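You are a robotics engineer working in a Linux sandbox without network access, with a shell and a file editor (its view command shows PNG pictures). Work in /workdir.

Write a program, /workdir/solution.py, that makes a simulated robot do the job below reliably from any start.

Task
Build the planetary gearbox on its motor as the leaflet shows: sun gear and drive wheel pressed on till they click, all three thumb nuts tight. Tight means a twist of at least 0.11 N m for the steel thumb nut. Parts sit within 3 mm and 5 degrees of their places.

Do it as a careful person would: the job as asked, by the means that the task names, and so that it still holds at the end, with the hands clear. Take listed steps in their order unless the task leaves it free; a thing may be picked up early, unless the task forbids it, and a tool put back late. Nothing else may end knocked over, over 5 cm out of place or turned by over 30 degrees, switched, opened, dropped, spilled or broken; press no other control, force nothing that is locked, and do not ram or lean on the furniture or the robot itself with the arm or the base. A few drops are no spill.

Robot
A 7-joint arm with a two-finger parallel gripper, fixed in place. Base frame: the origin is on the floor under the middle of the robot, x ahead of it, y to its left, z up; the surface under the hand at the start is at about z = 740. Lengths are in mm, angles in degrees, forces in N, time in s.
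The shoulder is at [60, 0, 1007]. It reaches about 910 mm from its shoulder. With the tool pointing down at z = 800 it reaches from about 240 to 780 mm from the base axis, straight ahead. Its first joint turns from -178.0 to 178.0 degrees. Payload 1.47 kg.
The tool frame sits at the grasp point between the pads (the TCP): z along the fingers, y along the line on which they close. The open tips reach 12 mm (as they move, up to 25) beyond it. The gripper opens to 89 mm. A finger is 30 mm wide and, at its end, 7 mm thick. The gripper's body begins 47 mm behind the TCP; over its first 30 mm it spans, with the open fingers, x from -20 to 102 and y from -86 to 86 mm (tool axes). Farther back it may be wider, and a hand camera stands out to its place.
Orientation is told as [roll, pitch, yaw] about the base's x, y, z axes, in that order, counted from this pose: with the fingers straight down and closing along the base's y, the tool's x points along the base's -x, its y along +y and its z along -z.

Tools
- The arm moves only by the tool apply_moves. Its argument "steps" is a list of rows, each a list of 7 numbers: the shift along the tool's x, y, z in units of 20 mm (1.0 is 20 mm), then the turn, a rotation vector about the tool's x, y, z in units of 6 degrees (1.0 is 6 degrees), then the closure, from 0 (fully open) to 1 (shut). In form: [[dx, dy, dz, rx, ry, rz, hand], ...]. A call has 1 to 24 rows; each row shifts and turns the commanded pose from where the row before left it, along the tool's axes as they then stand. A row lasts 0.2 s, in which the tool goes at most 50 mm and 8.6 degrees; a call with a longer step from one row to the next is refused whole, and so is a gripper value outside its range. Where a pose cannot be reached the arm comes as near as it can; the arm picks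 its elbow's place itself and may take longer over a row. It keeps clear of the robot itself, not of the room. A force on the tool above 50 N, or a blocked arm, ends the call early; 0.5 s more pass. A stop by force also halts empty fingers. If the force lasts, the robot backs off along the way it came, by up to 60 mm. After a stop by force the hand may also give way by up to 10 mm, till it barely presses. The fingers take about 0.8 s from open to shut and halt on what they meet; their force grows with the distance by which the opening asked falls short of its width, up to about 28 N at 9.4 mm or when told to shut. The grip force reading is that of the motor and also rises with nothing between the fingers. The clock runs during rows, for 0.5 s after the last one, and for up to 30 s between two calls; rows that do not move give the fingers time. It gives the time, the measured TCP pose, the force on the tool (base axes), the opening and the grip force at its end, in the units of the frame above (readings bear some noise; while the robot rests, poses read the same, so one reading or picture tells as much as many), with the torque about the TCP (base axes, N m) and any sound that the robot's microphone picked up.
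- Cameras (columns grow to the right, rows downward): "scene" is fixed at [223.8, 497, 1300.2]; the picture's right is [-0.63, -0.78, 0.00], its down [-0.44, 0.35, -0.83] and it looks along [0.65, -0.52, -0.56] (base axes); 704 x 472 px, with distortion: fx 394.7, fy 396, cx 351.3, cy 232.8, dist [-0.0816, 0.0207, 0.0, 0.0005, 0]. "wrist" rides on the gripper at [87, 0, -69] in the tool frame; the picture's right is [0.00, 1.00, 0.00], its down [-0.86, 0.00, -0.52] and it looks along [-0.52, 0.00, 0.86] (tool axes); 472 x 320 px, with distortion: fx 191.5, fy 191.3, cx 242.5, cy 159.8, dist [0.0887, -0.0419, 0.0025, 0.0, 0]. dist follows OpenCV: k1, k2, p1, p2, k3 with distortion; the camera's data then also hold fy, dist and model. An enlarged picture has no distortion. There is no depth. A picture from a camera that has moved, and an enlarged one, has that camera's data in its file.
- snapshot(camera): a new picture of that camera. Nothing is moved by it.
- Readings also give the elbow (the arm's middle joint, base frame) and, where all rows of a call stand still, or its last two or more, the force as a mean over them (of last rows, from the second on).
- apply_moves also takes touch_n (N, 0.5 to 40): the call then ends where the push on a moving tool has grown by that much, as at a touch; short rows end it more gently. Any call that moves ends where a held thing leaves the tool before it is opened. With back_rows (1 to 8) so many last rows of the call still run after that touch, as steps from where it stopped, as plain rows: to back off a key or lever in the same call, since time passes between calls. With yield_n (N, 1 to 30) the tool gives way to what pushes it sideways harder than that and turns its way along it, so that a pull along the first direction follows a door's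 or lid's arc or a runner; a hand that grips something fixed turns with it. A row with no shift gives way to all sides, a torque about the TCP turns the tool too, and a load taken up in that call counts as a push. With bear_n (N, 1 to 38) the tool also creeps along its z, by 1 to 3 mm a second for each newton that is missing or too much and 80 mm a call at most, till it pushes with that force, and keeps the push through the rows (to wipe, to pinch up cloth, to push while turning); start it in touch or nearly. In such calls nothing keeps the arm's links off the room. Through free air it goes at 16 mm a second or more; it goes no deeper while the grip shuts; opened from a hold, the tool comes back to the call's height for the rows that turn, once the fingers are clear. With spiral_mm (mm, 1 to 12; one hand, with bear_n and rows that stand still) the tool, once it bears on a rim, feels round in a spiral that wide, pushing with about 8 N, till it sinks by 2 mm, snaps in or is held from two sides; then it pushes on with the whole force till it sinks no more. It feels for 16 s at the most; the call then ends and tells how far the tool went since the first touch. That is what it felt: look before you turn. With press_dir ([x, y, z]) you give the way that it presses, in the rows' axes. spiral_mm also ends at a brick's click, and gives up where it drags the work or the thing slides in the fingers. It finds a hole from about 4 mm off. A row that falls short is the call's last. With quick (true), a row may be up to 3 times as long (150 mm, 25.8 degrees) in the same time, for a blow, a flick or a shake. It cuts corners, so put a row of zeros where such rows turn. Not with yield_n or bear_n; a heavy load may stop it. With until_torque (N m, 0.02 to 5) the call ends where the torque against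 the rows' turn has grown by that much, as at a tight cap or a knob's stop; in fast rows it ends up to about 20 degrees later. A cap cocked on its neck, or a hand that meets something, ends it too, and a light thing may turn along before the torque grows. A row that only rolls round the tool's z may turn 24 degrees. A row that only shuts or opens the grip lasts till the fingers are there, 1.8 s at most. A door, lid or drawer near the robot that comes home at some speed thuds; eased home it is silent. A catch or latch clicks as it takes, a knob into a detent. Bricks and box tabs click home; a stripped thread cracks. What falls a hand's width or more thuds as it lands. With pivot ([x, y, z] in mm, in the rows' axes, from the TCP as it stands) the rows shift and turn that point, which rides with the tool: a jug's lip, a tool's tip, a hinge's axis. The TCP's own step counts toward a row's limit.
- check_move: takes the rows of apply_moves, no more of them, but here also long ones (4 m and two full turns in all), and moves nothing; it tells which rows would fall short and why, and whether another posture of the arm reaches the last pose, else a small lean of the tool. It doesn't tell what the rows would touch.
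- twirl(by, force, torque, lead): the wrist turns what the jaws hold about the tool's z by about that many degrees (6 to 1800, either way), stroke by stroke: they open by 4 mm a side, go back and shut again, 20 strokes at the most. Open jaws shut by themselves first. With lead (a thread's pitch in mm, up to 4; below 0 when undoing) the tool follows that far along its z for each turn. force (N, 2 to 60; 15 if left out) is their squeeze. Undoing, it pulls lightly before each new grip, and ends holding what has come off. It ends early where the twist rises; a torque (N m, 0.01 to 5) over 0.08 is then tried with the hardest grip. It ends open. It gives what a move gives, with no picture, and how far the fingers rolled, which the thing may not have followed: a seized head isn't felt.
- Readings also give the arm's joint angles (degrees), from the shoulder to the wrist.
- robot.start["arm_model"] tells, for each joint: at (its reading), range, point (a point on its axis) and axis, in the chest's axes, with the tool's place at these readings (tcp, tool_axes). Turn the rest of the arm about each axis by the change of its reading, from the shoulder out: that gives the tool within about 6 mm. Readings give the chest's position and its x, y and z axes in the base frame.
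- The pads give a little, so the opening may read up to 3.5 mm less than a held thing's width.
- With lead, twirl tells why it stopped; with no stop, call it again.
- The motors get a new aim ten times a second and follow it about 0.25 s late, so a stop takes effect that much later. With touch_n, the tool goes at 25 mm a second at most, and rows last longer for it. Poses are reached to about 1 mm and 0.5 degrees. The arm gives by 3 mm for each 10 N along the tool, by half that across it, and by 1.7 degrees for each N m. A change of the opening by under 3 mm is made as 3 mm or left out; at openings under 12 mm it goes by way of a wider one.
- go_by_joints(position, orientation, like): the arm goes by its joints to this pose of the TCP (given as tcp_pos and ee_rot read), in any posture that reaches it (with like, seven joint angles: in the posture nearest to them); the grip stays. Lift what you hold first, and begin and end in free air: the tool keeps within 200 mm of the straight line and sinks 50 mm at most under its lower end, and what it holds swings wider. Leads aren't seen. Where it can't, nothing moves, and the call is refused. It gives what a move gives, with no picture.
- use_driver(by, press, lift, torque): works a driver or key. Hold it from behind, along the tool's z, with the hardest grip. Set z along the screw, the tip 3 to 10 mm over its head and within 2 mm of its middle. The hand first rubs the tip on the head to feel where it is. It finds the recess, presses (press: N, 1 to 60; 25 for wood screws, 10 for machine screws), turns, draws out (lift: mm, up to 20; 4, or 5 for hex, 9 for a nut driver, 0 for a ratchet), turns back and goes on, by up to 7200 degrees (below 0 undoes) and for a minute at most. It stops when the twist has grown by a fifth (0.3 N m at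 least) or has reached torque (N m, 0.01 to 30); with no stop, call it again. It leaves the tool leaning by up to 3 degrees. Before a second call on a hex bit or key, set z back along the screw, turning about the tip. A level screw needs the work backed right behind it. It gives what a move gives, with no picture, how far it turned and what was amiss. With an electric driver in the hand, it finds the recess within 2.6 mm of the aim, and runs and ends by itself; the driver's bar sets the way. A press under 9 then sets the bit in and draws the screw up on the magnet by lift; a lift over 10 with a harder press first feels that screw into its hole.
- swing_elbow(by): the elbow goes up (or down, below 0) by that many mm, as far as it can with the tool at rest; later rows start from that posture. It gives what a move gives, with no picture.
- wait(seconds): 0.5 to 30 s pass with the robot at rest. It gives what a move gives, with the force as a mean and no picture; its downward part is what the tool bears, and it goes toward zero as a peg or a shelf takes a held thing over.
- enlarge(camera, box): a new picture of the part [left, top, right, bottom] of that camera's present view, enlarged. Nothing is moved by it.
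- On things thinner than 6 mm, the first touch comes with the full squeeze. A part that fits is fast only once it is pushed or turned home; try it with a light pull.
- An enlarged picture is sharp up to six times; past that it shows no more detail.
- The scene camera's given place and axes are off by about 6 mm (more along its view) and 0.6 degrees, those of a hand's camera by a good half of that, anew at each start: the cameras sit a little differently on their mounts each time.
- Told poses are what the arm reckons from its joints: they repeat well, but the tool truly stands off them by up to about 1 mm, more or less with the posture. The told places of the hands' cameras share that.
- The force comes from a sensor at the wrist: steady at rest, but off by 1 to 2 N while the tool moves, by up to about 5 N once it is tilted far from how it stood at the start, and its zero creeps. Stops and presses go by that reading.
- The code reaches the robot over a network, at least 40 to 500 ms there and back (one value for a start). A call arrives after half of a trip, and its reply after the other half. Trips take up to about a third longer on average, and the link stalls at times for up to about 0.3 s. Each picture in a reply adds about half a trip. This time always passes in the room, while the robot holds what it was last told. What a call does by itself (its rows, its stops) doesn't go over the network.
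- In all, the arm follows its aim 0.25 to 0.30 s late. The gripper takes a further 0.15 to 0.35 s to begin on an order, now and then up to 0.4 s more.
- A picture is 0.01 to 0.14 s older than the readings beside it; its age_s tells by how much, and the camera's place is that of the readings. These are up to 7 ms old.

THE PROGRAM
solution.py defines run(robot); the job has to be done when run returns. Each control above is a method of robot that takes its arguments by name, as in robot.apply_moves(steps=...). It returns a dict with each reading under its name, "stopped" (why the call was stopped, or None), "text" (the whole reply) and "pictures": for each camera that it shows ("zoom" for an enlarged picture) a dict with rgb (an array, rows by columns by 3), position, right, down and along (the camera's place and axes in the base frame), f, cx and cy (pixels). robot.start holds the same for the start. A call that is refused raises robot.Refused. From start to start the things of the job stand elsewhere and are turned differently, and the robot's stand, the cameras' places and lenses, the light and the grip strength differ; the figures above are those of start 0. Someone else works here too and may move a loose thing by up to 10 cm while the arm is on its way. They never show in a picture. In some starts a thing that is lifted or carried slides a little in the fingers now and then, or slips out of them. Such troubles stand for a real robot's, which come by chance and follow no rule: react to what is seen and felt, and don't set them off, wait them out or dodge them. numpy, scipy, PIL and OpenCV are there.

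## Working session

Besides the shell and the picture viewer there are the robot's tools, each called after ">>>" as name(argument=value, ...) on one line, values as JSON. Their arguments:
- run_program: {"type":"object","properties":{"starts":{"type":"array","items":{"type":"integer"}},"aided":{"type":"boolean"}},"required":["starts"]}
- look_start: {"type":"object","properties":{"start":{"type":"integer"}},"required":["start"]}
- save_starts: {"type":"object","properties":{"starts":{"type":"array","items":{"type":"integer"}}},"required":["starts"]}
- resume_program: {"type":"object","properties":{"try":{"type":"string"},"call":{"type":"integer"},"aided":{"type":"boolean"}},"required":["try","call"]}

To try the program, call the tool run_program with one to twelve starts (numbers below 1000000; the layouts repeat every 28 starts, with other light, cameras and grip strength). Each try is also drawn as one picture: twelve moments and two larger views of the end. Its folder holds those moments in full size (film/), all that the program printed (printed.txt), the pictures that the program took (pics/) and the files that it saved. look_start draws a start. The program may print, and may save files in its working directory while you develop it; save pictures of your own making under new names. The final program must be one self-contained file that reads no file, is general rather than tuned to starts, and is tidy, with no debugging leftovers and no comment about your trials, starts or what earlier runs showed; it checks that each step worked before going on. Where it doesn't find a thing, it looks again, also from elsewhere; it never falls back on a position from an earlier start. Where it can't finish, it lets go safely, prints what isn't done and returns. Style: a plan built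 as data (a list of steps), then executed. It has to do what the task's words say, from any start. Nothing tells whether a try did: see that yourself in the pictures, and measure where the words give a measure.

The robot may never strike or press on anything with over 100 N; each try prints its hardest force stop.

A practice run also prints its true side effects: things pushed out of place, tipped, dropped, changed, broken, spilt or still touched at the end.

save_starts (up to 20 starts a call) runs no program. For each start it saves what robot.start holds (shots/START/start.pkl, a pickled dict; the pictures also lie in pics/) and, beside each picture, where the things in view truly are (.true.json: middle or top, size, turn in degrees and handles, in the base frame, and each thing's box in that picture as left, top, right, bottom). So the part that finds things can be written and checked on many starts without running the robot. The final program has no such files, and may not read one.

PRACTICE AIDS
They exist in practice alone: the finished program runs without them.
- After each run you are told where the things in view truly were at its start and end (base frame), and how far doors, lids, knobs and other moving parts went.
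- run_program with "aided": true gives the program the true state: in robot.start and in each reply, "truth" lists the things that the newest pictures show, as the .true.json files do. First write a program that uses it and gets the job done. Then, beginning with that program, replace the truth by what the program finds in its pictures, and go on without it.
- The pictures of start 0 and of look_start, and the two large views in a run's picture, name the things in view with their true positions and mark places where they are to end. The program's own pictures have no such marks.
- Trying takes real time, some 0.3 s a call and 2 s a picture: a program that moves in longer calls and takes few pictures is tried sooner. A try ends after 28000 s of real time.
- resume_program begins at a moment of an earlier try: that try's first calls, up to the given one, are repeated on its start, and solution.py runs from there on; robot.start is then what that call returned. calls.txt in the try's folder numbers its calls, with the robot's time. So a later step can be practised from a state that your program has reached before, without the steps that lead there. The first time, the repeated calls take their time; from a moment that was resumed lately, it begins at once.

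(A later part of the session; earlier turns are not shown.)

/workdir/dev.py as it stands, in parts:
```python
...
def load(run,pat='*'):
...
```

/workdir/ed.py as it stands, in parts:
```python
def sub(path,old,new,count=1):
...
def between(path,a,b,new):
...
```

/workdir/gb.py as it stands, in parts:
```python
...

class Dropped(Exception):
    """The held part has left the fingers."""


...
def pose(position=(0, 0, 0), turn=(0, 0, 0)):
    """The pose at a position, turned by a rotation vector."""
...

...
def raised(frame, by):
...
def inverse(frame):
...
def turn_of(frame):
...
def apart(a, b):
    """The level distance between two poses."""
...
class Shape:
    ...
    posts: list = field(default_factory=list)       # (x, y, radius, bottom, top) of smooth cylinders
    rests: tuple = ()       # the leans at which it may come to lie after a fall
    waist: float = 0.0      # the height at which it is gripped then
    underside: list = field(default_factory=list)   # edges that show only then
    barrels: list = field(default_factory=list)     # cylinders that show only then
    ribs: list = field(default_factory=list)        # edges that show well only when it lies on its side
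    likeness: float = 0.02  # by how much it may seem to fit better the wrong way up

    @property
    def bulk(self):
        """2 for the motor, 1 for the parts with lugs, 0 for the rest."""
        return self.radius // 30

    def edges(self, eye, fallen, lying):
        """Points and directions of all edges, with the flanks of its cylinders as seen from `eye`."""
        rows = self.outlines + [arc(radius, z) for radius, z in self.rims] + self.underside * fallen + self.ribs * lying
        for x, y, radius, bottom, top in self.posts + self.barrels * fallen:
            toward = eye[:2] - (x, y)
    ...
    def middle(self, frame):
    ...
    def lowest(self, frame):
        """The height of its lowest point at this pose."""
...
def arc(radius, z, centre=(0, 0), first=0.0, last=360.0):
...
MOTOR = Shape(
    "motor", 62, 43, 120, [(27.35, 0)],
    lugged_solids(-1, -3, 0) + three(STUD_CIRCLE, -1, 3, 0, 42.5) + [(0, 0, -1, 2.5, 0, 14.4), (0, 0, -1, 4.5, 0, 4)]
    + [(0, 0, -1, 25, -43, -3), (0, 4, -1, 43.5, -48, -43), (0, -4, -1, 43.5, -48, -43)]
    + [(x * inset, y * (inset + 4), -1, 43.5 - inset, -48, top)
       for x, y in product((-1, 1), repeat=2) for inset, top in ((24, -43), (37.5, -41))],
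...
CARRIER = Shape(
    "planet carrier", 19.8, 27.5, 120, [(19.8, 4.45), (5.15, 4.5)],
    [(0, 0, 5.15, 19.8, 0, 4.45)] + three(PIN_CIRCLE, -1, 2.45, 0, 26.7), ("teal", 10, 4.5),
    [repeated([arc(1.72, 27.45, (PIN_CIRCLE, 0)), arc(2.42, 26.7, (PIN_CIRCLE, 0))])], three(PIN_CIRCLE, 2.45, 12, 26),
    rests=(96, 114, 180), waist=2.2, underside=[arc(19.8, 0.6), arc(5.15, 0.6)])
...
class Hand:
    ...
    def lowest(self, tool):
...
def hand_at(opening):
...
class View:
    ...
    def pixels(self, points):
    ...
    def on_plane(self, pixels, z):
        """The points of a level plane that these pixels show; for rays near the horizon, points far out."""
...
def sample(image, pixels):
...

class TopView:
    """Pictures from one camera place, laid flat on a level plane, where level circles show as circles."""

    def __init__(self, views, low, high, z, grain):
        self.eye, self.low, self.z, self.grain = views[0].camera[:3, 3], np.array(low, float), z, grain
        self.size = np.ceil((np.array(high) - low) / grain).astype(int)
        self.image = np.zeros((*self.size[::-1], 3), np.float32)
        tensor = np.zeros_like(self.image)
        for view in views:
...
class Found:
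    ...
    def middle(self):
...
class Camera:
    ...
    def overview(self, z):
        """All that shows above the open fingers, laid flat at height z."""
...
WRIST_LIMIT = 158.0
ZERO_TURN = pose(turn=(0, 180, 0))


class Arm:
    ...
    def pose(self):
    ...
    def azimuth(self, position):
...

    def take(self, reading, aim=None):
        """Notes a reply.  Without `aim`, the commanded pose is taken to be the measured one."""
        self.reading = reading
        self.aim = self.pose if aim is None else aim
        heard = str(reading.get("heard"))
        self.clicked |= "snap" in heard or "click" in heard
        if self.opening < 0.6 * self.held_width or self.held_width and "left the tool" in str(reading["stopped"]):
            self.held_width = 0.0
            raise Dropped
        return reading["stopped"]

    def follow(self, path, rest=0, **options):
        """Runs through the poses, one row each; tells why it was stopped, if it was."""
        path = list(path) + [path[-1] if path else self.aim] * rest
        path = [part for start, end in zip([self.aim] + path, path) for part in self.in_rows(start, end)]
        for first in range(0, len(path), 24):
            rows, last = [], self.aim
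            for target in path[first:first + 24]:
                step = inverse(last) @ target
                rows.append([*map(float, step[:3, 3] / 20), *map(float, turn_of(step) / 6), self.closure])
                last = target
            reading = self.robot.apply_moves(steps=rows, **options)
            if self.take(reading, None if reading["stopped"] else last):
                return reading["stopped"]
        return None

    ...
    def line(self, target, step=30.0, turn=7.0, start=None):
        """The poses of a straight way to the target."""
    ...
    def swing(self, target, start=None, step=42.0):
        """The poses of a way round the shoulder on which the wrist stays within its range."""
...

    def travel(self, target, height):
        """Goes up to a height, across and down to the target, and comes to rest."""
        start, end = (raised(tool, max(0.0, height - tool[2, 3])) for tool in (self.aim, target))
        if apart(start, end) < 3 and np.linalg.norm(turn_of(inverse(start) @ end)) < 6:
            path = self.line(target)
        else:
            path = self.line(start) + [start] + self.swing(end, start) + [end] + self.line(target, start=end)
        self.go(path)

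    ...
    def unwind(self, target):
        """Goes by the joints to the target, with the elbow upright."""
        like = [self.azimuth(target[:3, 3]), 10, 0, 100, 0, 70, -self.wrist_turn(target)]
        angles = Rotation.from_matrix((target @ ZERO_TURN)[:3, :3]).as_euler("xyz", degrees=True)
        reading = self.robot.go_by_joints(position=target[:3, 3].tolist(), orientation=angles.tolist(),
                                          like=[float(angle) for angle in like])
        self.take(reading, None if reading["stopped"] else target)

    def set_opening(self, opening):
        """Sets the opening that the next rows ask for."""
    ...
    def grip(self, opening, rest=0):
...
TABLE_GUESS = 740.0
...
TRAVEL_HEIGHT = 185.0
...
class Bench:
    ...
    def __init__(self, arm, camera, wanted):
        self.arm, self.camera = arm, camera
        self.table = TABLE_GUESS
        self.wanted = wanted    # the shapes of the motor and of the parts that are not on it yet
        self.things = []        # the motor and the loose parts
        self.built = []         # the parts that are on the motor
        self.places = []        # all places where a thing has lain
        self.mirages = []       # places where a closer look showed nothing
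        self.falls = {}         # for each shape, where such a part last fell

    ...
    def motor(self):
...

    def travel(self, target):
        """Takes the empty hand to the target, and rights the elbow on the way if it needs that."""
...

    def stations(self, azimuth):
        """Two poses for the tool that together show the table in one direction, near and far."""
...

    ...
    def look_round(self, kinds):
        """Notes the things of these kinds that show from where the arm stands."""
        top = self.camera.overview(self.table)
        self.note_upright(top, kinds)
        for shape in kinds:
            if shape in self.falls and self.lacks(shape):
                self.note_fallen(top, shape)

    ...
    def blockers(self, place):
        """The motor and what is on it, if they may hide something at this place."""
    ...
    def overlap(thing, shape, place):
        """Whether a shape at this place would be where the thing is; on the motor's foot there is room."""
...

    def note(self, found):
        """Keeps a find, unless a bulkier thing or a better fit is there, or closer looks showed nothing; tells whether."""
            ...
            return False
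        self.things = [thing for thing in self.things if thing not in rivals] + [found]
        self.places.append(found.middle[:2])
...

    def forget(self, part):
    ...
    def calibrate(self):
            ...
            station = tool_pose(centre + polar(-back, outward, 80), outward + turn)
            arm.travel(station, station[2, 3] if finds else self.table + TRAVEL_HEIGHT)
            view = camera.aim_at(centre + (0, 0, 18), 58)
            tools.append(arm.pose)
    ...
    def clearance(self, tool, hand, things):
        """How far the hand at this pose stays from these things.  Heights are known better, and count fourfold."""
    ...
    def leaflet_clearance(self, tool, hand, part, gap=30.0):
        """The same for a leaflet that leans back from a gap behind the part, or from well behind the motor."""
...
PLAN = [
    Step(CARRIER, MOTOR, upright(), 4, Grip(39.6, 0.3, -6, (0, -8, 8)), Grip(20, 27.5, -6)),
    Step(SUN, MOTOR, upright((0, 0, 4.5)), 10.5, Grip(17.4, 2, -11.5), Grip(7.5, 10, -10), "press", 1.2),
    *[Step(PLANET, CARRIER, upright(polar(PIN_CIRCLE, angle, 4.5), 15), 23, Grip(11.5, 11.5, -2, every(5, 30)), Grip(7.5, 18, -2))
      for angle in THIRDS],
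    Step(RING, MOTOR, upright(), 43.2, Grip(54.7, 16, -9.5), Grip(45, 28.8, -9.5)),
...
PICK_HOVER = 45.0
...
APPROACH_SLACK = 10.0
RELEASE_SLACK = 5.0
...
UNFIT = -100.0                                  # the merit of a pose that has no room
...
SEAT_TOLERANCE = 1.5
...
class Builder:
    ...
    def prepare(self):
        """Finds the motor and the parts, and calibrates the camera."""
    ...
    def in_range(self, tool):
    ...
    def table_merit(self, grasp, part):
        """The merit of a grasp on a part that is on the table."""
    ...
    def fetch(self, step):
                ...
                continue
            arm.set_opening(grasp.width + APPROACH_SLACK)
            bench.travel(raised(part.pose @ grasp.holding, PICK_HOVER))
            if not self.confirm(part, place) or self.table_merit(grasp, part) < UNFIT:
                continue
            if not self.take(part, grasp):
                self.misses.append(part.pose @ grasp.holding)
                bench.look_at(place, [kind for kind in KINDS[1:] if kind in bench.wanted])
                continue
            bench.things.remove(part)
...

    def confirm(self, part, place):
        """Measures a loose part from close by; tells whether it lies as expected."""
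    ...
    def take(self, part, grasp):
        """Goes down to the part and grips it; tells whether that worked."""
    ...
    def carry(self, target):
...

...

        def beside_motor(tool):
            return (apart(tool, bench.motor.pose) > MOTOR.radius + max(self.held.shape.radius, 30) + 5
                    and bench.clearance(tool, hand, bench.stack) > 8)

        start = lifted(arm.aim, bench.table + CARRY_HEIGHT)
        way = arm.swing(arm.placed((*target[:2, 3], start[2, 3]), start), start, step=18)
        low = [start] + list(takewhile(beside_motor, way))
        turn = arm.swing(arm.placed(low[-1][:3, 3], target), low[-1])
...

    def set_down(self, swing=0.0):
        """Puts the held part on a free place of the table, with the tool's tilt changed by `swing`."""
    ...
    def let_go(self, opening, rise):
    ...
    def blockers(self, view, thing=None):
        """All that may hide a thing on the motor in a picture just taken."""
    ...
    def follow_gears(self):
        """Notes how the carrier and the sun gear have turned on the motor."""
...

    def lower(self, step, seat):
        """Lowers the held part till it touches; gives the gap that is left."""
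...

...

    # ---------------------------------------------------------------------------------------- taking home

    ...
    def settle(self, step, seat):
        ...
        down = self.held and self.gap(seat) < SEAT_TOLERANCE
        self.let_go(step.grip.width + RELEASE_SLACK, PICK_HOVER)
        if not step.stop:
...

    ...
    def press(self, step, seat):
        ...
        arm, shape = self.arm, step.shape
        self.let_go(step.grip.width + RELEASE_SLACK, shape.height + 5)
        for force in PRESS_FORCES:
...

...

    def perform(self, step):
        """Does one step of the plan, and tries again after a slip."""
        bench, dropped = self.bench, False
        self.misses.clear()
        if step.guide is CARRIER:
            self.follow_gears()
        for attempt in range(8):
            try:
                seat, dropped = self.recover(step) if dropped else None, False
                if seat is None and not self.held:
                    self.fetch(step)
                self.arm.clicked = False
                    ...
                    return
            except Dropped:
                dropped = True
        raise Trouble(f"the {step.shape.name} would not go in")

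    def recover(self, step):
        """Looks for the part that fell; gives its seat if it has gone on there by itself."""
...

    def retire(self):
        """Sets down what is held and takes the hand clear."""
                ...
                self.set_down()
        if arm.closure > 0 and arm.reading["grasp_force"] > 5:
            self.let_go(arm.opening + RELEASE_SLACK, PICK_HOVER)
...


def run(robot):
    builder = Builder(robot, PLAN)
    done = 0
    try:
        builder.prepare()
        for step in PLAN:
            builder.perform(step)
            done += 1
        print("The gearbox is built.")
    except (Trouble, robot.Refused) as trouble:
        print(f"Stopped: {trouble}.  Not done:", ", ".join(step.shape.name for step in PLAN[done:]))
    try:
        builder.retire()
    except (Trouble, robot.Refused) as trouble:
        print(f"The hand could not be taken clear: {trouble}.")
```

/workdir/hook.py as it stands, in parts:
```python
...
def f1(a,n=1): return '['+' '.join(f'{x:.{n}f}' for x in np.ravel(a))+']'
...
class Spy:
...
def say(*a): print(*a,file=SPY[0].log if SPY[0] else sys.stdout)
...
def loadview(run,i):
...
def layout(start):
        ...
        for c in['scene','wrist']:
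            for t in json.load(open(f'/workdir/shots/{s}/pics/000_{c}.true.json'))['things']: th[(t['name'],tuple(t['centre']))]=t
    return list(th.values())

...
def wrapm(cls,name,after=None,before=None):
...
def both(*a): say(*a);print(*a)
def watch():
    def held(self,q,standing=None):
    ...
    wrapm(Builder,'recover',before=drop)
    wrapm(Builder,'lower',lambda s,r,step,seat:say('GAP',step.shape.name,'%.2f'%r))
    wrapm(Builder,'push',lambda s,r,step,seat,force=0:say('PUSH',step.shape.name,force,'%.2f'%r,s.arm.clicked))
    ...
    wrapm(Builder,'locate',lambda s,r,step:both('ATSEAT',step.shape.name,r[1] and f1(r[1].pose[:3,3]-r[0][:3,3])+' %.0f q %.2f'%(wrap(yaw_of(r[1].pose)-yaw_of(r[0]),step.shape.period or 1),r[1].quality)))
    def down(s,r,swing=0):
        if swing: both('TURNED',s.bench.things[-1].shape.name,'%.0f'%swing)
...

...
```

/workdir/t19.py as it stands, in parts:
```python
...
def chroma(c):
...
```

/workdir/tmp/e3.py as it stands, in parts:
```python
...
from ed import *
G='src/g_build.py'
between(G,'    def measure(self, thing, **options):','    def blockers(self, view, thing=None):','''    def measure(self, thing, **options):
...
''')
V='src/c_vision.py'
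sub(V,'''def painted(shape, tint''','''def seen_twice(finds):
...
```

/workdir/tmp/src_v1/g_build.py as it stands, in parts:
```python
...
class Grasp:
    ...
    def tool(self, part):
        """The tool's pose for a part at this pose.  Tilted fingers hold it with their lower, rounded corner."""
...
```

```bash
cd /workdir && cp -r src tmp/src_v5 && cat > tmp/e80.py <<'E'
import sys; sys.path.insert(0,'/workdir')
from ed import *
sub('src/a_head.py','''class Dropped(Exception):''','''class Blocked(Trouble):
    """The arm did not get to the end of its way."""


class Dropped(Exception):''')
A='src/d_arm.py'
sub(A,'''ZERO_TURN = pose(turn=(0, 180, 0))
''','''ZERO_TURN = pose(turn=(0, 180, 0))
FELL_SHORT = "out of reach, approached as far as the arm can"
''')
between(A,'    def take(self, reading','    def follow(','''    def take(self, reading, aim):
        """Notes a reply, and tells why the call ended early, if it did; the commanded pose is then the measured one."""
        stopped = reading["stopped"] or reading.get(FELL_SHORT)
        self.reading = reading
        self.aim = self.pose if stopped else aim
        heard = str(reading.get("heard"))
        self.clicked |= "snap" in heard or "click" in heard
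        if self.opening < 0.6 * self.held_width or self.held_width and "left the tool" in str(stopped):
            self.held_width = 0.0
            raise Dropped
        return stopped

''')
sub(A,'''            reading = self.robot.apply_moves(steps=rows, **options)
            if self.take(reading, None if reading["stopped"] else last):
                return reading["stopped"]
''','''            stopped = self.take(self.robot.apply_moves(steps=rows, **options), last)
            if stopped:
                return stopped
''')
between(A,'    def travel(self','    @property\n    def wound_up','''    def way(self, target, height):
        """The poses of a way up to a height, across and down to the target."""
        start, end = (raised(tool, max(0.0, height - tool[2, 3])) for tool in (self.aim, target))
        if apart(start, end) < 3 and np.linalg.norm(turn_of(inverse(start) @ end)) < 6:
            return self.line(target)
        return self.line(start) + [start] + self.swing(end, start) + [end] + self.line(target, start=end)

    def go(self, path):
        """Runs through poses in free air and comes to rest."""
        stopped = self.follow(path, rest=1)
        if stopped:
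            raise Blocked(f"the arm was stopped on its way ({stopped})")

''')
sub(A,'''        reading = self.robot.go_by_joints(position=target[:3, 3].tolist(), orientation=angles.tolist(),
                                          like=[float(angle) for angle in like])
        self.take(reading, None if reading["stopped"] else target)
''','''        self.take(self.robot.go_by_joints(position=target[:3, 3].tolist(), orientation=angles.tolist(),
                                          like=[float(angle) for angle in like]), target)
''')
B='src/e_bench.py'
between(B,'    def travel(self, target):','    def stations(','''    def way(self, target):
        """The empty hand's way to the target, once the elbow has been righted if it needs that."""
        arm = self.arm
        if arm.wound_up:
            station = self.stations(arm.azimuth(arm.aim[:3, 3]))[0]
            arm.follow(arm.line(raised(arm.aim, max(0, station[2, 3] - arm.aim[2, 3]))), rest=1)
            arm.unwind(station)
        return arm.way(target, self.table + TRAVEL_HEIGHT)

    def travel(self, target):
        self.arm.go(self.way(target))

    def approach(self, target, hand):
        """Travels to the target, gently where the hand may meet the leaflet; tells whether it got there."""
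        arm, way = self.arm, self.way(target)
        doubtful = list(takewhile(lambda tool: self.leaflet_clearance(tool, hand, self.motor) < 0, reversed(way)))[::-1]
        arm.go(way[:len(way) - len(doubtful)])
        safe = arm.aim
        if doubtful and arm.follow(doubtful, rest=1, touch_n=8):
            arm.go(arm.line(safe))
            return False
        return True

''')
sub(B,'''            arm.travel(station, station[2, 3] if finds else self.table + TRAVEL_HEIGHT)
''','''            arm.go(arm.way(station, station[2, 3] if finds else self.table + TRAVEL_HEIGHT))
''')
sub(B,'''        self.table = TABLE_GUESS
''','''        self.table = TABLE_GUESS
        self.wood = None        # the warmth of the table's colour
''')
sub(B,'''        top = self.camera.overview(self.table)
''','''        top = self.camera.overview(self.table)
        if self.wood is None:
            self.wood = np.median(warmth(top.image[top.image.any(2)]))
''')
between(B,'    def note(self, found):','        self.things = [thing for thing in self.things if thing not in rivals]','''    def is_drawing(self, found):
        """Whether a find has paper round it rather than the table, as the leaflet's drawings do."""
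        round_it = found.view.pixels(arc(found.shape.radius + 14, 0)[:, :3] + (*found.middle[:2], self.table))
        colours = sample(found.view.smooth, round_it[None])
        return not self.blockers(found.middle) and np.percentile(warmth(colours), 70) < self.wood - 0.15

    def note(self, found):
        """Keeps a find, unless a bulkier thing or a better fit is there, or it is not real; tells whether."""
        rivals = [thing for thing in self.things if self.overlap(thing, found.shape, found.middle)]
        if (any((thing.shape.bulk, thing.quality) >= (found.shape.bulk, found.quality) for thing in rivals)
                or sum(np.linalg.norm(found.middle[:2] - place) < 10 for place in self.mirages) > 1 or self.is_drawing(found)):
            return False
''')
sub('src/c_vision.py','''class TopView:''','''def warmth(colours):
    """The logarithm of red over blue."""
    return 2 * np.log((colours[..., 0] + 1) / (colours[..., 2] + 1))


class TopView:''')
G='src/g_build.py'
sub(G,'''            arm.set_opening(grasp.width + APPROACH_SLACK)
            bench.travel(raised(part.pose @ grasp.holding, PICK_HOVER))
            if not self.confirm(part, place) or self.table_merit(grasp, part) < UNFIT:
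                continue
            if not self.take(part, grasp):
''','''            arm.set_opening(grasp.width + APPROACH_SLACK)
            reached = bench.approach(raised(part.pose @ grasp.holding, PICK_HOVER), hand_at(grasp.width + APPROACH_SLACK))
            if not reached:
                bench.forget(part)
            elif not self.confirm(part, place) or self.table_merit(grasp, part) < UNFIT:
                continue
            if not (reached and self.take(part, grasp)):
''')
sub(G,'''        def beside_motor(tool):
            return (apart(tool, bench.motor.pose) > MOTOR.radius + max(self.held.shape.radius, 30) + 5
                    and bench.clearance(tool, hand, bench.stack) > 8)
''','''        def is_free(tool):
            return (apart(tool, bench.motor.pose) > MOTOR.radius + max(self.held.shape.radius, 30) + 5
                    and bench.clearance(tool, hand, bench.stack) > 8 and self.in_range(tool))
''')
sub(G,'takewhile(beside_motor','takewhile(is_free',2)
between(G,'    def lower(self, step, seat):','    # ---------------------------------------------------------------------------------------- taking home','''    def lower(self, step, seat, force=5):
        """Lowers the held part till it touches; gives the gap that is left."""
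        arm = self.arm
        arm.follow(arm.line(raised(arm.aim, step.stop - 3 - self.gap(seat)), step=1.5), touch_n=force)
        if arm.opening < arm.held_width - 3:
            raise Dropped
        return self.gap(seat)

    def slide_on(self, step, seat):
        """Lowers the held part, and feels round where it is held up; tells whether it is on."""
        deep, before, gap = step.stop + SEAT_TOLERANCE, np.inf, self.lower(step, seat)
        if gap > deep:
            gap = self.lower(step, seat, 9)
        while deep < gap < before - 1.5:
            self.arm.follow([], rest=6, bear_n=8, spiral_mm=2.5)
            before, gap = gap, self.lower(step, seat)
        return gap < max(deep, step.entry - 5)

''')
sub(G,'self.let_go(step.grip.width + RELEASE_SLACK, shape.height + 5)','self.let_go(step.grip.width + RELEASE_SLACK, PICK_HOVER)')
between(G,'    def perform(self, step):','                if seat is None and not self.held','''    def perform(self, step):
        """Does one step of the plan, and tries again after a slip or a stop on the way."""
        bench, mishap = self.bench, None
        self.misses.clear()
        if step.guide is CARRIER:
            self.follow_gears()
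        for attempt in range(8):
            try:
                seat = self.recover(step) if mishap is Dropped else self.unload() if mishap is Blocked else None
                mishap = None
''')
sub(G,'''            except Dropped:
                dropped = True
''','''            except (Dropped, Blocked) as error:
                mishap = type(error)
''')
between(G,'    def retire(self):','        if arm.closure > 0','''    def unload(self):
        """Lifts what is held over all that is built, and sets it down."""
        arm = self.arm
        if self.held:
            arm.follow(arm.line(raised(arm.aim, max(0.0, self.bench.stack_top + 10 - self.lowest(arm.aim))), step=6), touch_n=15)
            self.set_down()

    def retire(self):
        """Sets down what is held and takes the hand clear."""
        arm, bench = self.arm, self.bench
        with suppress(Dropped):
            self.unload()
''')
between(G,'def run(robot):',None,'''def run(robot):
    builder = Builder(robot, PLAN)
    try:
        builder.prepare()
        for step in PLAN:
            builder.perform(step)
        print("The gearbox is built.")
    except Exception as trouble:
        print(f"Stopped: {trouble}.  Not done:", ", ".join(step.shape.name for step in PLAN[len(builder.bench.built):]))
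    try:
        builder.retire()
    except Exception as trouble:
        print(f"The hand could not be taken clear: {trouble}.")
''')
sub('hook.py',"lambda s,r,step,seat:say('GAP'","lambda s,r,step,seat,force=5:say('GAP'")
sub('hook.py',"    def down(s,r,swing=0):","""    wrapm(Bench,'approach',lambda s,r,t,h:r or both('TOUCHED on approach',f1(s.arm.pose[:3,3])))
    wrapm(Bench,'is_drawing',lambda s,r,f:r and say('DRAWING',f.shape.name,f1(f.middle),'q %.2f wood %.2f'%(f.quality,s.wood)))
    wrapm(Builder,'unload',before=lambda s:s.held and both('UNLOAD',s.held.shape.name))
    def down(s,r,swing=0):""")
E
python3 tmp/e80.py && ./build.sh && python3 -c "import gb" && python3 -m pyflakes gb.py 2>/dev/null; grep -n "\.travel(\|\.take(" gb.py
python3 - <<'E'
# wood estimate from the flat overview vs the tiles; drawing test on logged finds
import sys; sys.path.insert(0,'/workdir')
import glob,os,pickle
from hook import *
out=[]
for d in sorted(glob.glob('runs/02[4-6]_*')):
    ids=sorted(int(os.path.basename(p)[:4]) for p in glob.glob(d+'/v/*.pkl'))[:6]
    views=[loadview(d,i) for i in ids];z=740
    corners=np.vstack([v.on_plane(v.corners(),z) for v in views])[:,:2];eye=views[0].camera[:2,3]
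    top=TopView(views,np.maximum(corners.min(0),eye-450),np.minimum(corners.max(0),eye+450),z,0.75)
    a=np.median(warmth(top.image[top.image.any(2)]));b=np.median(np.concatenate([warmth(v.smooth[::8,::8]).ravel() for v in views]))
    out.append('%s %.2f/%.2f'%(d[-3:],a,a-b))
print(' '.join(out))
E
```

```text
824:            stopped = self.take(self.robot.apply_moves(steps=rows, **options), last)
892:        self.take(self.robot.go_by_joints(position=target[:3, 3].tolist(), orientation=angles.tolist(),
997:        self.travel(tool_pose(self.arm.shoulder * (1, 1, 0) + polar(radius, azimuth, self.table + 190), azimuth, 15))
1008:                    self.travel(station)
1438:            if not (reached and self.take(part, grasp)):
1590:            self.bench.travel(above @ holding(turn - aside))
1690:        return self.take(Found(step.shape, where), grasp)
1810:        bench.travel(bench.stations(arm.azimuth(arm.aim[:3, 3]))[0])
200 0.50/-0.01 201 0.50/-0.01 202 0.46/-0.01 203 0.51/-0.00 204 0.53/-0.00 205 0.52/-0.01 206 0.51/-0.01 207 0.53/-0.02 208 0.55/-0.00 209 0.54/-0.00 210 0.54/-0.01 211 0.52/-0.01 212 0.46/-0.01 213 0.28/-0.01 214 0.47/-0.01 215 0.57/-0.01 216 0.49/-0.00 217 0.46/-0.01 218 0.36/0.07 219 0.49/-0.00 220 0.46/-0.01 221 0.48/-0.01 222 0.48/-0.01 223 0.50/-0.01 214 0.47/-0.01 215 0.57/-0.01 216 0.49/-0.00 217 0.46/-0.01 218 0.36/0.07 221 0.48/-0.01 223 0.50/-0.01 224 0.54/-0.01 225 0.52/-0.00 226 0.52/-0.01 227 0.50/-0.00 228 0.46/-0.01
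```

```bash
cd /workdir && cat > t20.py <<'E'
import sys; sys.path.insert(0,'/workdir')
import glob,os,pickle,collections
from hook import *
R=pickle.load(open('tmp/chroma.pkl','rb'));by=collections.defaultdict(list)
for r in R: by[r[0]].append(r)
rows=[]
for name,rs in by.items():
    d='runs/'+name
    ids=sorted(int(os.path.basename(p)[:4]) for p in glob.glob(d+'/v/*.pkl'))[:6]
    views=[loadview(d,i) for i in ids];z=740
    corners=np.vstack([v.on_plane(v.corners(),z) for v in views])[:,:2];eye=views[0].camera[:2,3]
    top=TopView(views,np.maximum(corners.min(0),eye-450),np.minimum(corners.max(0),eye+450),z,0.75)
    w=warmth(top.image[top.image.any(2)]);p=np.percentile(w,(50,70,80,90))
    val=lambda r:np.percentile(r[7].sum(1),70)+r[8].sum()
    real=np.array([val(r) for r in rs if r[3]>0.65 and r[4]<240 and np.hypot(r[4],r[5])>160])
    fake=np.array([val(r) for r in rs if r[4]>245])
    rows.append((name,p,real,fake))
for k,pc in enumerate((50,70,80,90)):
    real=np.concatenate([r[2]-r[1][k] for r in rows]);fake=np.concatenate([r[3]-r[1][k] for r in rows])
    print(pc,'real',np.percentile(real,(0,1,5,50,95)).round(2),'fake',np.sort(fake).round(2)[-12:])
print([(r[0][-3:],r[1].round(2).tolist(),round(np.median(r[2]),2)) for r in rows if abs(np.median(r[2])-r[1][0])>0.08])
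E
python3 t20.py
```

```text
50 real [-0.08 -0.04 -0.02  0.04  0.12] fake [-0.21 -0.21 -0.21 -0.2  -0.18 -0.12 -0.12 -0.12 -0.03 -0.02 -0.01  0.05]
70 real [-0.11 -0.07 -0.05  0.    0.08] fake [-0.24 -0.23 -0.23 -0.23 -0.22 -0.22 -0.22 -0.2  -0.06 -0.05 -0.04  0.02]
80 real [-0.13 -0.09 -0.07 -0.02  0.06] fake [-0.25 -0.25 -0.25 -0.25 -0.24 -0.23 -0.23 -0.22 -0.07 -0.06 -0.06  0.01]
90 real [-0.15 -0.12 -0.1  -0.04  0.04] fake [-0.28 -0.28 -0.28 -0.28 -0.26 -0.26 -0.26 -0.24 -0.1  -0.08 -0.08 -0.01]
[('186', [0.48, 0.52, 0.54, 0.57], np.float32(0.56)), ('218', [0.36, 0.45, 0.47, 0.5], np.float32(0.5)), ('218', [0.36, 0.45, 0.47, 0.5], np.float32(0.48))]
```

```bash
cd /workdir && cat > tmp/e81.py <<'E'
import sys; sys.path.insert(0,'/workdir')
from ed import *
sub('src/c_vision.py','''    """The logarithm of red over blue."""
    return 2 * np.log((colours[..., 0] + 1) / (colours[..., 2] + 1))
''','''    """The logarithm of red over blue, for the warmer of these colours."""
    return 2 * np.percentile(np.log((colours[..., 0] + 1) / (colours[..., 2] + 1)), 70)
''')
B='src/e_bench.py'
sub(B,'np.median(warmth(top.image[top.image.any(2)]))','warmth(top.image[top.image.any(2)])')
sub(B,'''        colours = sample(found.view.smooth, round_it[None])
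        return not self.blockers(found.middle) and np.percentile(warmth(colours), 70) < self.wood - 0.15
''','''        return not self.blockers(found.middle) and warmth(sample(found.view.smooth, round_it[None])) < self.wood - 0.16
''')
E
python3 tmp/e81.py && ./build.sh && cp dev_run.py solution.py && df -h /workdir | tail -1
```

```text
/dev/vda        252G   16G   66G  19% /
```

>>> run_program(starts=[229,230,231,232,233,234,235,236,237,238,239,240], aided=true)

```text
start 229: the program ran to its end; ended at 846 s after 435 calls; force stops 0; side effects: none; picture: runs/027_start229/film.png
truly, at the start (base frame, mm): planet carrier middle [670.0, 291.0, 754.0], turned 72.0 degrees; planet gear middle [578.0, 227.0, 749.0], turned -42.0 degrees; planet gear middle [631.0, 201.0, 749.0], turned 129.0 degrees; planet gear middle [661.0, 149.0, 749.0], turned 108.0 degrees; ring gear middle [426.0, 65.0, 754.0], turned 104.0 degrees; output carrier middle [731.0, -50.0, 758.0], turned -113.0 degrees; gearbox cover middle [532.0, -250.0, 747.0], turned 24.0 degrees; output bearing middle [517.0, -11.0, 743.0], turned -120.0 degrees; sun gear middle [507.0, 141.0, 745.0], turned -112.0 degrees; steel thumb nut middle [686.0, -139.0, 748.0], turned -146.0 degrees; steel thumb nut middle [454.0, 346.0, 748.0], turned -95.0 degrees; steel thumb nut middle [681.0, 59.0, 748.0], turned 125.0 degrees; filament drive wheel middle [639.0, -70.0, 749.0], turned -128.0 degrees; motor strap middle [557.0, -405.0, 744.0], turned -95.0 degrees; lift motor middle [542.0, -485.0, 770.0], turned -84.0 degrees
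truly, at the end (base frame, mm): ring gear middle [594.0, 44.0, 802.0], turned 150.0 degrees; output carrier middle [597.0, 50.0, 828.0], turned -90.0 degrees; gearbox cover middle [593.0, 56.0, 824.0], turned 30.0 degrees; output bearing middle [597.0, 50.0, 829.0], turned -103.0 degrees; steel thumb nut middle [579.0, 81.0, 830.0], turned -103.0 degrees; steel thumb nut middle [633.0, 50.0, 830.0], turned -155.0 degrees; steel thumb nut middle [579.0, 19.0, 830.0], turned 76.0 degrees; filament drive wheel middle [597.0, 50.0, 842.0], turned -128.0 degrees; leaflet middle [886.0, 65.0, 873.0], turned -87.0 degrees
done

start 230: the program ran to its end; ended at 861 s after 448 calls; force stops 0; side effects: none; picture: runs/027_start230/film.png
truly, at the start (base frame, mm): planet carrier middle [409.0, 105.0, 754.0], turned -80.0 degrees; planet gear middle [778.0, 135.0, 749.0], turned -3.0 degrees; planet gear middle [813.0, 64.0, 749.0], turned 139.0 degrees; planet gear middle [705.0, 292.0, 749.0], turned -5.0 degrees; ring gear middle [428.0, -24.0, 754.0], turned -71.0 degrees; output carrier middle [778.0, -135.0, 758.0], turned -19.0 degrees; gearbox cover middle [549.0, -99.0, 747.0], turned 94.0 degrees; output bearing middle [638.0, -136.0, 743.0], turned -176.0 degrees; sun gear middle [558.0, 84.0, 745.0], turned -56.0 degrees; steel thumb nut middle [496.0, 52.0, 748.0], turned 124.0 degrees; steel thumb nut middle [525.0, 128.0, 748.0], turned 108.0 degrees; steel thumb nut middle [606.0, -20.0, 748.0], turned -70.0 degrees; filament drive wheel middle [651.0, 30.0, 749.0], turned 14.0 degrees
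truly, at the end (base frame, mm): ring gear middle [655.0, 101.0, 802.0], turned -90.0 degrees; output carrier middle [647.0, 100.0, 828.0], turned 33.0 degrees; gearbox cover middle [644.0, 94.0, 824.0], turned 150.0 degrees; output bearing middle [647.0, 100.0, 829.0], turned -148.0 degrees; steel thumb nut middle [682.0, 100.0, 830.0], turned 121.0 degrees; steel thumb nut middle [629.0, 131.0, 830.0], turned 77.0 degrees; steel thumb nut middle [629.0, 70.0, 830.0], turned -91.0 degrees; filament drive wheel middle [647.0, 100.0, 842.0], turned 90.0 degrees; leaflet middle [957.0, 107.0, 873.0], turned -88.0 degrees
done

start 231: the program ran to its end; ended at 984 s after 451 calls; force stops 0; side effects: none; picture: runs/027_start231/film.png
truly, at the start (base frame, mm): planet carrier middle [613.0, 202.0, 754.0], turned 27.0 degrees; planet gear middle [815.0, 32.0, 749.0], turned -67.0 degrees; planet gear middle [537.0, 43.0, 749.0], turned -72.0 degrees; planet gear middle [636.0, 265.0, 749.0], turned -177.0 degrees; ring gear middle [616.0, -299.0, 754.0], turned 130.0 degrees; output carrier middle [728.0, 127.0, 758.0], turned -106.0 degrees; gearbox cover middle [784.0, -86.0, 747.0], turned -67.0 degrees; output bearing middle [671.0, -49.0, 743.0], turned 143.0 degrees; sun gear middle [742.0, 336.0, 745.0], turned -115.0 degrees; steel thumb nut middle [699.0, 357.0, 748.0], turned -138.0 degrees; steel thumb nut middle [481.0, 156.0, 748.0], turned -37.0 degrees; steel thumb nut middle [703.0, 196.0, 748.0], turned -42.0 degrees; filament drive wheel middle [611.0, -82.0, 749.0], turned 167.0 degrees
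truly, at the end (base frame, mm): ring gear middle [644.0, 44.0, 802.0], turned 150.0 degrees; output carrier middle [647.0, 50.0, 828.0], turned -96.0 degrees; gearbox cover middle [655.0, 50.0, 824.0], turned -90.0 degrees; output bearing middle [647.0, 50.0, 829.0], turned 145.0 degrees; steel thumb nut middle [629.0, 81.0, 830.0], turned -172.0 degrees; steel thumb nut middle [683.0, 50.0, 830.0], turned -74.0 degrees; steel thumb nut middle [629.0, 19.0, 830.0], turned -79.0 degrees; filament drive wheel middle [647.0, 50.0, 842.0], turned -177.0 degrees; leaflet middle [962.0, 96.0, 873.0], turned -89.0 degrees
MISSED planet gear
done

start 232: the program ran to its end; ended at 821 s after 468 calls; force stops 0; side effects: none; picture: runs/027_start232/film.png
truly, at the start (base frame, mm): planet carrier middle [700.0, 108.0, 754.0], turned 94.0 degrees; planet gear middle [752.0, 59.0, 749.0], turned 82.0 degrees; planet gear middle [524.0, 18.0, 749.0], turned 35.0 degrees; planet gear middle [572.0, 195.0, 749.0], turned -107.0 degrees; ring gear middle [427.0, 65.0, 754.0], turned -173.0 degrees; output carrier middle [525.0, -181.0, 758.0], turned 148.0 degrees; gearbox cover middle [675.0, -15.0, 747.0], turned -166.0 degrees; output bearing middle [761.0, -113.0, 743.0], turned -80.0 degrees; sun gear middle [686.0, 161.0, 745.0], turned 96.0 degrees; steel thumb nut middle [490.0, 175.0, 748.0], turned 71.0 degrees; steel thumb nut middle [630.0, 191.0, 748.0], turned -50.0 degrees; steel thumb nut middle [695.0, 198.0, 748.0], turned 45.0 degrees; filament drive wheel middle [618.0, -108.0, 749.0], turned -165.0 degrees
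truly, at the end (base frame, mm): ring gear middle [593.0, 94.0, 802.0], turned 150.0 degrees; output carrier middle [597.0, 100.0, 828.0], turned 150.0 degrees; gearbox cover middle [594.0, 94.0, 824.0], turned 150.0 degrees; output bearing middle [597.0, 100.0, 829.0], turned -19.0 degrees; steel thumb nut middle [632.0, 100.0, 830.0], turned 54.0 degrees; steel thumb nut middle [579.0, 131.0, 830.0], turned -65.0 degrees; steel thumb nut middle [579.0, 69.0, 830.0], turned -16.0 degrees; filament drive wheel middle [597.0, 100.0, 842.0], turned -134.0 degrees; leaflet middle [905.0, 45.0, 873.0], turned -87.0 degrees
SLID planet gear
DROP planet gear [('[60 -22 9]', 0)]
ATSEAT planet gear None
SLID steel thumb nut
done

start 233: the program ran to its end; ended at 864 s after 629 calls; force stops 0; side effects: none; picture: runs/027_start233/film.png
truly, at the start (base frame, mm): planet carrier middle [555.0, -77.0, 754.0], turned -29.0 degrees; planet gear middle [716.0, 301.0, 749.0], turned 150.0 degrees; planet gear middle [471.0, 120.0, 749.0], turned -42.0 degrees; planet gear middle [526.0, 125.0, 749.0], turned -7.0 degrees; ring gear middle [589.0, 218.0, 754.0], turned 143.0 degrees; output carrier middle [405.0, -113.0, 758.0], turned -151.0 degrees; gearbox cover middle [697.0, -187.0, 747.0], turned 167.0 degrees; output bearing middle [536.0, -253.0, 743.0], turned -1.0 degrees; sun gear middle [635.0, 387.0, 745.0], turned 89.0 degrees; steel thumb nut middle [676.0, 364.0, 748.0], turned 139.0 degrees; steel thumb nut middle [691.0, 81.0, 748.0], turned -162.0 degrees; steel thumb nut middle [640.0, 296.0, 748.0], turned 105.0 degrees; filament drive wheel middle [673.0, 164.0, 749.0], turned -61.0 degrees
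truly, at the end (base frame, mm): ring gear middle [594.0, 44.0, 802.0], turned 150.0 degrees; output carrier middle [597.0, 50.0, 828.0], turned -94.0 degrees; gearbox cover middle [594.0, 44.0, 824.0], turned 150.0 degrees; output bearing middle [597.0, 50.0, 829.0], turned 29.0 degrees; steel thumb nut middle [633.0, 50.0, 830.0], turned 92.0 degrees; steel thumb nut middle [579.0, 81.0, 830.0], turned 151.0 degrees; steel thumb nut middle [579.0, 19.0, 830.0], turned 52.0 degrees; filament drive wheel middle [597.0, 50.0, 842.0], turned -78.0 degrees; leaflet middle [912.0, 52.0, 873.0], turned -89.0 degrees
done

start 234: the program ran to its end; ended at 907 s after 489 calls; force stops 0; side effects: none; picture: runs/027_start234/film.png
truly, at the start (base frame, mm): planet carrier middle [710.0, 316.0, 754.0], turned -117.0 degrees; planet gear middle [577.0, -70.0, 749.0], turned 34.0 degrees; planet gear middle [716.0, 21.0, 749.0], turned 39.0 degrees; planet gear middle [520.0, -14.0, 749.0], turned 51.0 degrees; ring gear middle [474.0, 62.0, 754.0], turned -97.0 degrees; output carrier middle [469.0, 202.0, 758.0], turned -40.0 degrees; gearbox cover middle [404.0, -136.0, 747.0], turned -119.0 degrees; output bearing middle [691.0, -77.0, 743.0], turned -155.0 degrees; sun gear middle [473.0, -56.0, 745.0], turned 80.0 degrees; steel thumb nut middle [629.0, 315.0, 748.0], turned 51.0 degrees; steel thumb nut middle [667.0, 186.0, 748.0], turned -132.0 degrees; steel thumb nut middle [736.0, 210.0, 748.0], turned -74.0 degrees; filament drive wheel middle [564.0, -128.0, 749.0], turned -46.0 degrees
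truly, at the end (base frame, mm): ring gear middle [604.0, 51.0, 802.0], turned -90.0 degrees; output carrier middle [597.0, 50.0, 828.0], turned -89.0 degrees; gearbox cover middle [605.0, 51.0, 824.0], turned -90.0 degrees; output bearing middle [597.0, 51.0, 829.0], turned 94.0 degrees; steel thumb nut middle [579.0, 81.0, 830.0], turned 16.0 degrees; steel thumb nut middle [632.0, 50.0, 830.0], turned -168.0 degrees; steel thumb nut middle [579.0, 19.0, 830.0], turned -140.0 degrees; filament drive wheel middle [597.0, 50.0, 842.0], turned -32.0 degrees; leaflet middle [908.0, 112.0, 873.0], turned -89.0 degrees
MISSED sun gear
SLID planet gear
DROP planet gear [('[-27 163 9]', 0)]
DROP output bearing [('[93 -138 3]', 0)]
ATSEAT output bearing None
done

start 235: the program ran to its end; ended at 906 s after 485 calls; force stops 0; side effects: none; picture: runs/027_start235/film.png
truly, at the start (base frame, mm): planet carrier middle [712.0, -155.0, 754.0], turned 78.0 degrees; planet gear middle [726.0, -58.0, 749.0], turned 58.0 degrees; planet gear middle [813.0, 15.0, 749.0], turned 18.0 degrees; planet gear middle [543.0, 197.0, 749.0], turned 49.0 degrees; ring gear middle [798.0, 216.0, 754.0], turned -150.0 degrees; output carrier middle [691.0, 206.0, 758.0], turned 105.0 degrees; gearbox cover middle [626.0, -216.0, 747.0], turned -176.0 degrees; output bearing middle [781.0, -157.0, 743.0], turned 80.0 degrees; sun gear middle [635.0, 213.0, 745.0], turned -9.0 degrees; steel thumb nut middle [717.0, 129.0, 748.0], turned -59.0 degrees; steel thumb nut middle [674.0, -75.0, 748.0], turned 137.0 degrees; steel thumb nut middle [859.0, 329.0, 748.0], turned -95.0 degrees; filament drive wheel middle [570.0, 9.0, 749.0], turned 160.0 degrees
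truly, at the end (base frame, mm): ring gear middle [693.0, 44.0, 802.0], turned 150.0 degrees; output carrier middle [698.0, 50.0, 828.0], turned 153.0 degrees; gearbox cover middle [705.0, 50.0, 824.0], turned -90.0 degrees; output bearing middle [698.0, 50.0, 829.0], turned 95.0 degrees; steel thumb nut middle [679.0, 81.0, 830.0], turned -123.0 degrees; steel thumb nut middle [733.0, 50.0, 830.0], turned 121.0 degrees; steel thumb nut middle [679.0, 19.0, 830.0], turned -129.0 degrees; filament drive wheel middle [698.0, 50.0, 842.0], turned 174.0 degrees
ATSEAT planet gear [0.1 0.0 -0.5] -4 q 0.89
DROP ring gear [('[-102 150 15]', 0)]
SLID ring gear
SLID ring gear
SLID ring gear
done

start 236: the program ran to its end; ended at 797 s after 457 calls; force stops 0; side effects: none; picture: runs/027_start236/film.png
truly, at the start (base frame, mm): planet carrier middle [691.0, 254.0, 754.0], turned 101.0 degrees; planet gear middle [552.0, 7.0, 749.0], turned -96.0 degrees; planet gear middle [743.0, 302.0, 749.0], turned -23.0 degrees; planet gear middle [727.0, 146.0, 749.0], turned -96.0 degrees; ring gear middle [722.0, -124.0, 754.0], turned -94.0 degrees; output carrier middle [700.0, -275.0, 758.0], turned 29.0 degrees; gearbox cover middle [523.0, -197.0, 747.0], turned 9.0 degrees; output bearing middle [631.0, 184.0, 743.0], turned 92.0 degrees; sun gear middle [505.0, -114.0, 745.0], turned 101.0 degrees; steel thumb nut middle [587.0, 225.0, 748.0], turned -124.0 degrees; steel thumb nut middle [589.0, 135.0, 748.0], turned 98.0 degrees; steel thumb nut middle [568.0, -61.0, 748.0], turned -15.0 degrees; filament drive wheel middle [796.0, -63.0, 749.0], turned -84.0 degrees; motor strap middle [607.0, -405.0, 744.0], turned -95.0 degrees
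truly, at the end (base frame, mm): ring gear middle [654.0, 50.0, 802.0], turned -90.0 degrees; output carrier middle [647.0, 51.0, 828.0], turned 32.0 degrees; gearbox cover middle [643.0, 57.0, 824.0], turned 30.0 degrees; output bearing middle [647.0, 51.0, 829.0], turned 80.0 degrees; steel thumb nut middle [629.0, 81.0, 830.0], turned -156.0 degrees; steel thumb nut middle [629.0, 20.0, 830.0], turned 93.0 degrees; steel thumb nut middle [682.0, 50.0, 830.0], turned -33.0 degrees; filament drive wheel middle [647.0, 51.0, 842.0], turned -84.0 degrees; leaflet middle [954.0, 59.0, 873.0], turned -86.0 degrees
done

start 237: the program ran to its end; ended at 743 s after 419 calls; force stops 0; side effects: none; picture: runs/027_start237/film.png
truly, at the start (base frame, mm): planet carrier middle [710.0, 188.0, 754.0], turned -152.0 degrees; planet gear middle [634.0, 325.0, 749.0], turned -127.0 degrees; planet gear middle [509.0, 141.0, 749.0], turned 81.0 degrees; planet gear middle [560.0, 145.0, 749.0], turned 142.0 degrees; ring gear middle [549.0, -58.0, 754.0], turned -144.0 degrees; output carrier middle [511.0, -191.0, 758.0], turned -147.0 degrees; gearbox cover middle [735.0, -84.0, 747.0], turned 169.0 degrees; output bearing middle [603.0, -212.0, 743.0], turned 6.0 degrees; sun gear middle [802.0, 188.0, 745.0], turned -110.0 degrees; steel thumb nut middle [597.0, 52.0, 748.0], turned 60.0 degrees; steel thumb nut middle [570.0, 192.0, 748.0], turned 71.0 degrees; steel thumb nut middle [736.0, 32.0, 748.0], turned -153.0 degrees; filament drive wheel middle [662.0, -21.0, 749.0], turned 108.0 degrees
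truly, at the end (base frame, mm): ring gear middle [654.0, 101.0, 802.0], turned -90.0 degrees; output carrier middle [647.0, 100.0, 828.0], turned -93.0 degrees; gearbox cover middle [644.0, 94.0, 824.0], turned 150.0 degrees; output bearing middle [647.0, 100.0, 829.0], turned 36.0 degrees; steel thumb nut middle [682.0, 100.0, 830.0], turned -148.0 degrees; steel thumb nut middle [629.0, 70.0, 830.0], turned 36.0 degrees; steel thumb nut middle [629.0, 131.0, 830.0], turned 162.0 degrees; filament drive wheel middle [647.0, 100.0, 842.0], turned 119.0 degrees; leaflet middle [947.0, 86.0, 873.0], turned -94.0 degrees
SLID steel thumb nut
done

start 238: the program ran to its end; ended at 795 s after 427 calls; force stops 0; side effects: none; picture: runs/027_start238/film.png
truly, at the start (base frame, mm): planet carrier middle [526.0, 194.0, 754.0], turned -106.0 degrees; planet gear middle [768.0, 137.0, 749.0], turned 178.0 degrees; planet gear middle [424.0, 319.0, 749.0], turned -98.0 degrees; planet gear middle [400.0, 208.0, 749.0], turned 52.0 degrees; ring gear middle [623.0, 227.0, 754.0], turned -12.0 degrees; output carrier middle [531.0, -187.0, 758.0], turned -144.0 degrees; gearbox cover middle [483.0, 6.0, 747.0], turned -66.0 degrees; output bearing middle [680.0, 115.0, 743.0], turned 85.0 degrees; sun gear middle [518.0, 110.0, 745.0], turned 12.0 degrees; steel thumb nut middle [632.0, 316.0, 748.0], turned 146.0 degrees; steel thumb nut middle [711.0, 215.0, 748.0], turned 136.0 degrees; steel thumb nut middle [498.0, 323.0, 748.0], turned -67.0 degrees; filament drive wheel middle [685.0, -27.0, 749.0], turned -11.0 degrees; motor strap middle [557.0, -355.0, 744.0], turned -95.0 degrees; lift motor middle [542.0, -435.0, 770.0],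 turned -84.0 degrees; shaft coupler middle [642.0, -335.0, 752.0], turned 90.0 degrees
truly, at the end (base frame, mm): ring gear middle [605.0, 100.0, 802.0], turned -90.0 degrees; output carrier middle [597.0, 100.0, 828.0], turned -89.0 degrees; gearbox cover middle [605.0, 100.0, 824.0], turned -90.0 degrees; output bearing middle [597.0, 100.0, 829.0], turned 54.0 degrees; steel thumb nut middle [579.0, 131.0, 830.0], turned 111.0 degrees; steel thumb nut middle [633.0, 100.0, 830.0], turned 71.0 degrees; steel thumb nut middle [579.0, 69.0, 830.0], turned -106.0 degrees; filament drive wheel middle [597.0, 100.0, 842.0], turned 48.0 degrees; leaflet middle [902.0, 98.0, 873.0], turned -89.0 degrees
DROP planet gear [('[11 -204 9]', 0)]
done

start 239: the program ran to its end; ended at 832 s after 487 calls; force stops 0; side effects: none; picture: runs/027_start239/film.png
truly, at the start (base frame, mm): planet carrier middle [339.0, -370.0, 754.0], turned 99.0 degrees; planet gear middle [234.0, -553.0, 749.0], turned -166.0 degrees; planet gear middle [112.0, -470.0, 749.0], turned 70.0 degrees; planet gear middle [244.0, -434.0, 749.0], turned -46.0 degrees; ring gear middle [144.0, -387.0, 754.0], turned -16.0 degrees; output carrier middle [29.0, -460.0, 758.0], turned 23.0 degrees; gearbox cover middle [21.0, -587.0, 747.0], turned -111.0 degrees; output bearing middle [-44.0, -499.0, 743.0], turned -93.0 degrees; sun gear middle [441.0, -670.0, 745.0], turned -92.0 degrees; steel thumb nut middle [432.0, -514.0, 748.0], turned 122.0 degrees; steel thumb nut middle [226.0, -626.0, 748.0], turned 32.0 degrees; steel thumb nut middle [69.0, -727.0, 748.0], turned -146.0 degrees; filament drive wheel middle [22.0, -381.0, 749.0], turned -119.0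 degrees
truly, at the end (base frame, mm): ring gear middle [156.0, -543.0, 802.0], turned -60.0 degrees; output carrier middle [150.0, -547.0, 828.0], turned 57.0 degrees; gearbox cover middle [156.0, -543.0, 824.0], turned -60.0 degrees; output bearing middle [150.0, -547.0, 829.0], turned -66.0 degrees; steel thumb nut middle [181.0, -529.0, 830.0], turned 90.0 degrees; steel thumb nut middle [119.0, -529.0, 830.0], turned -17.0 degrees; steel thumb nut middle [150.0, -583.0, 830.0], turned 170.0 degrees; filament drive wheel middle [150.0, -547.0, 842.0], turned -104.0 degrees; leaflet middle [137.0, -863.0, 873.0], turned -178.0 degrees
done

start 240: the program ran to its end; ended at 744 s after 439 calls; force stops 0; side effects: none; picture: runs/027_start240/film.png
truly, at the start (base frame, mm): planet carrier middle [571.0, 232.0, 754.0], turned 125.0 degrees; planet gear middle [669.0, 37.0, 749.0], turned -38.0 degrees; planet gear middle [692.0, 79.0, 749.0], turned -21.0 degrees; planet gear middle [561.0, 292.0, 749.0], turned 154.0 degrees; ring gear middle [581.0, -126.0, 754.0], turned -108.0 degrees; output carrier middle [699.0, -331.0, 758.0], turned -44.0 degrees; gearbox cover middle [502.0, -3.0, 747.0], turned -136.0 degrees; output bearing middle [834.0, -218.0, 743.0], turned 102.0 degrees; sun gear middle [673.0, 257.0, 745.0], turned 77.0 degrees; steel thumb nut middle [501.0, 117.0, 748.0], turned -118.0 degrees; steel thumb nut middle [667.0, 121.0, 748.0], turned -100.0 degrees; steel thumb nut middle [686.0, -181.0, 748.0], turned 170.0 degrees; filament drive wheel middle [539.0, -230.0, 749.0], turned 82.0 degrees
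truly, at the end (base frame, mm): ring gear middle [604.0, 1.0, 802.0], turned -90.0 degrees; output carrier middle [597.0, 0.0, 828.0], turned 31.0 degrees; gearbox cover middle [594.0, -6.0, 824.0], turned 150.0 degrees; output bearing middle [597.0, 0.0, 829.0], turned 121.0 degrees; steel thumb nut middle [633.0, 0.0, 830.0], turned -153.0 degrees; steel thumb nut middle [579.0, 31.0, 830.0], turned -137.0 degrees; steel thumb nut middle [579.0, -31.0, 830.0], turned -168.0 degrees; filament drive wheel middle [597.0, 0.0, 842.0], turned 112.0 degrees; leaflet middle [904.0, 103.0, 873.0], turned -93.0 degrees
done
```

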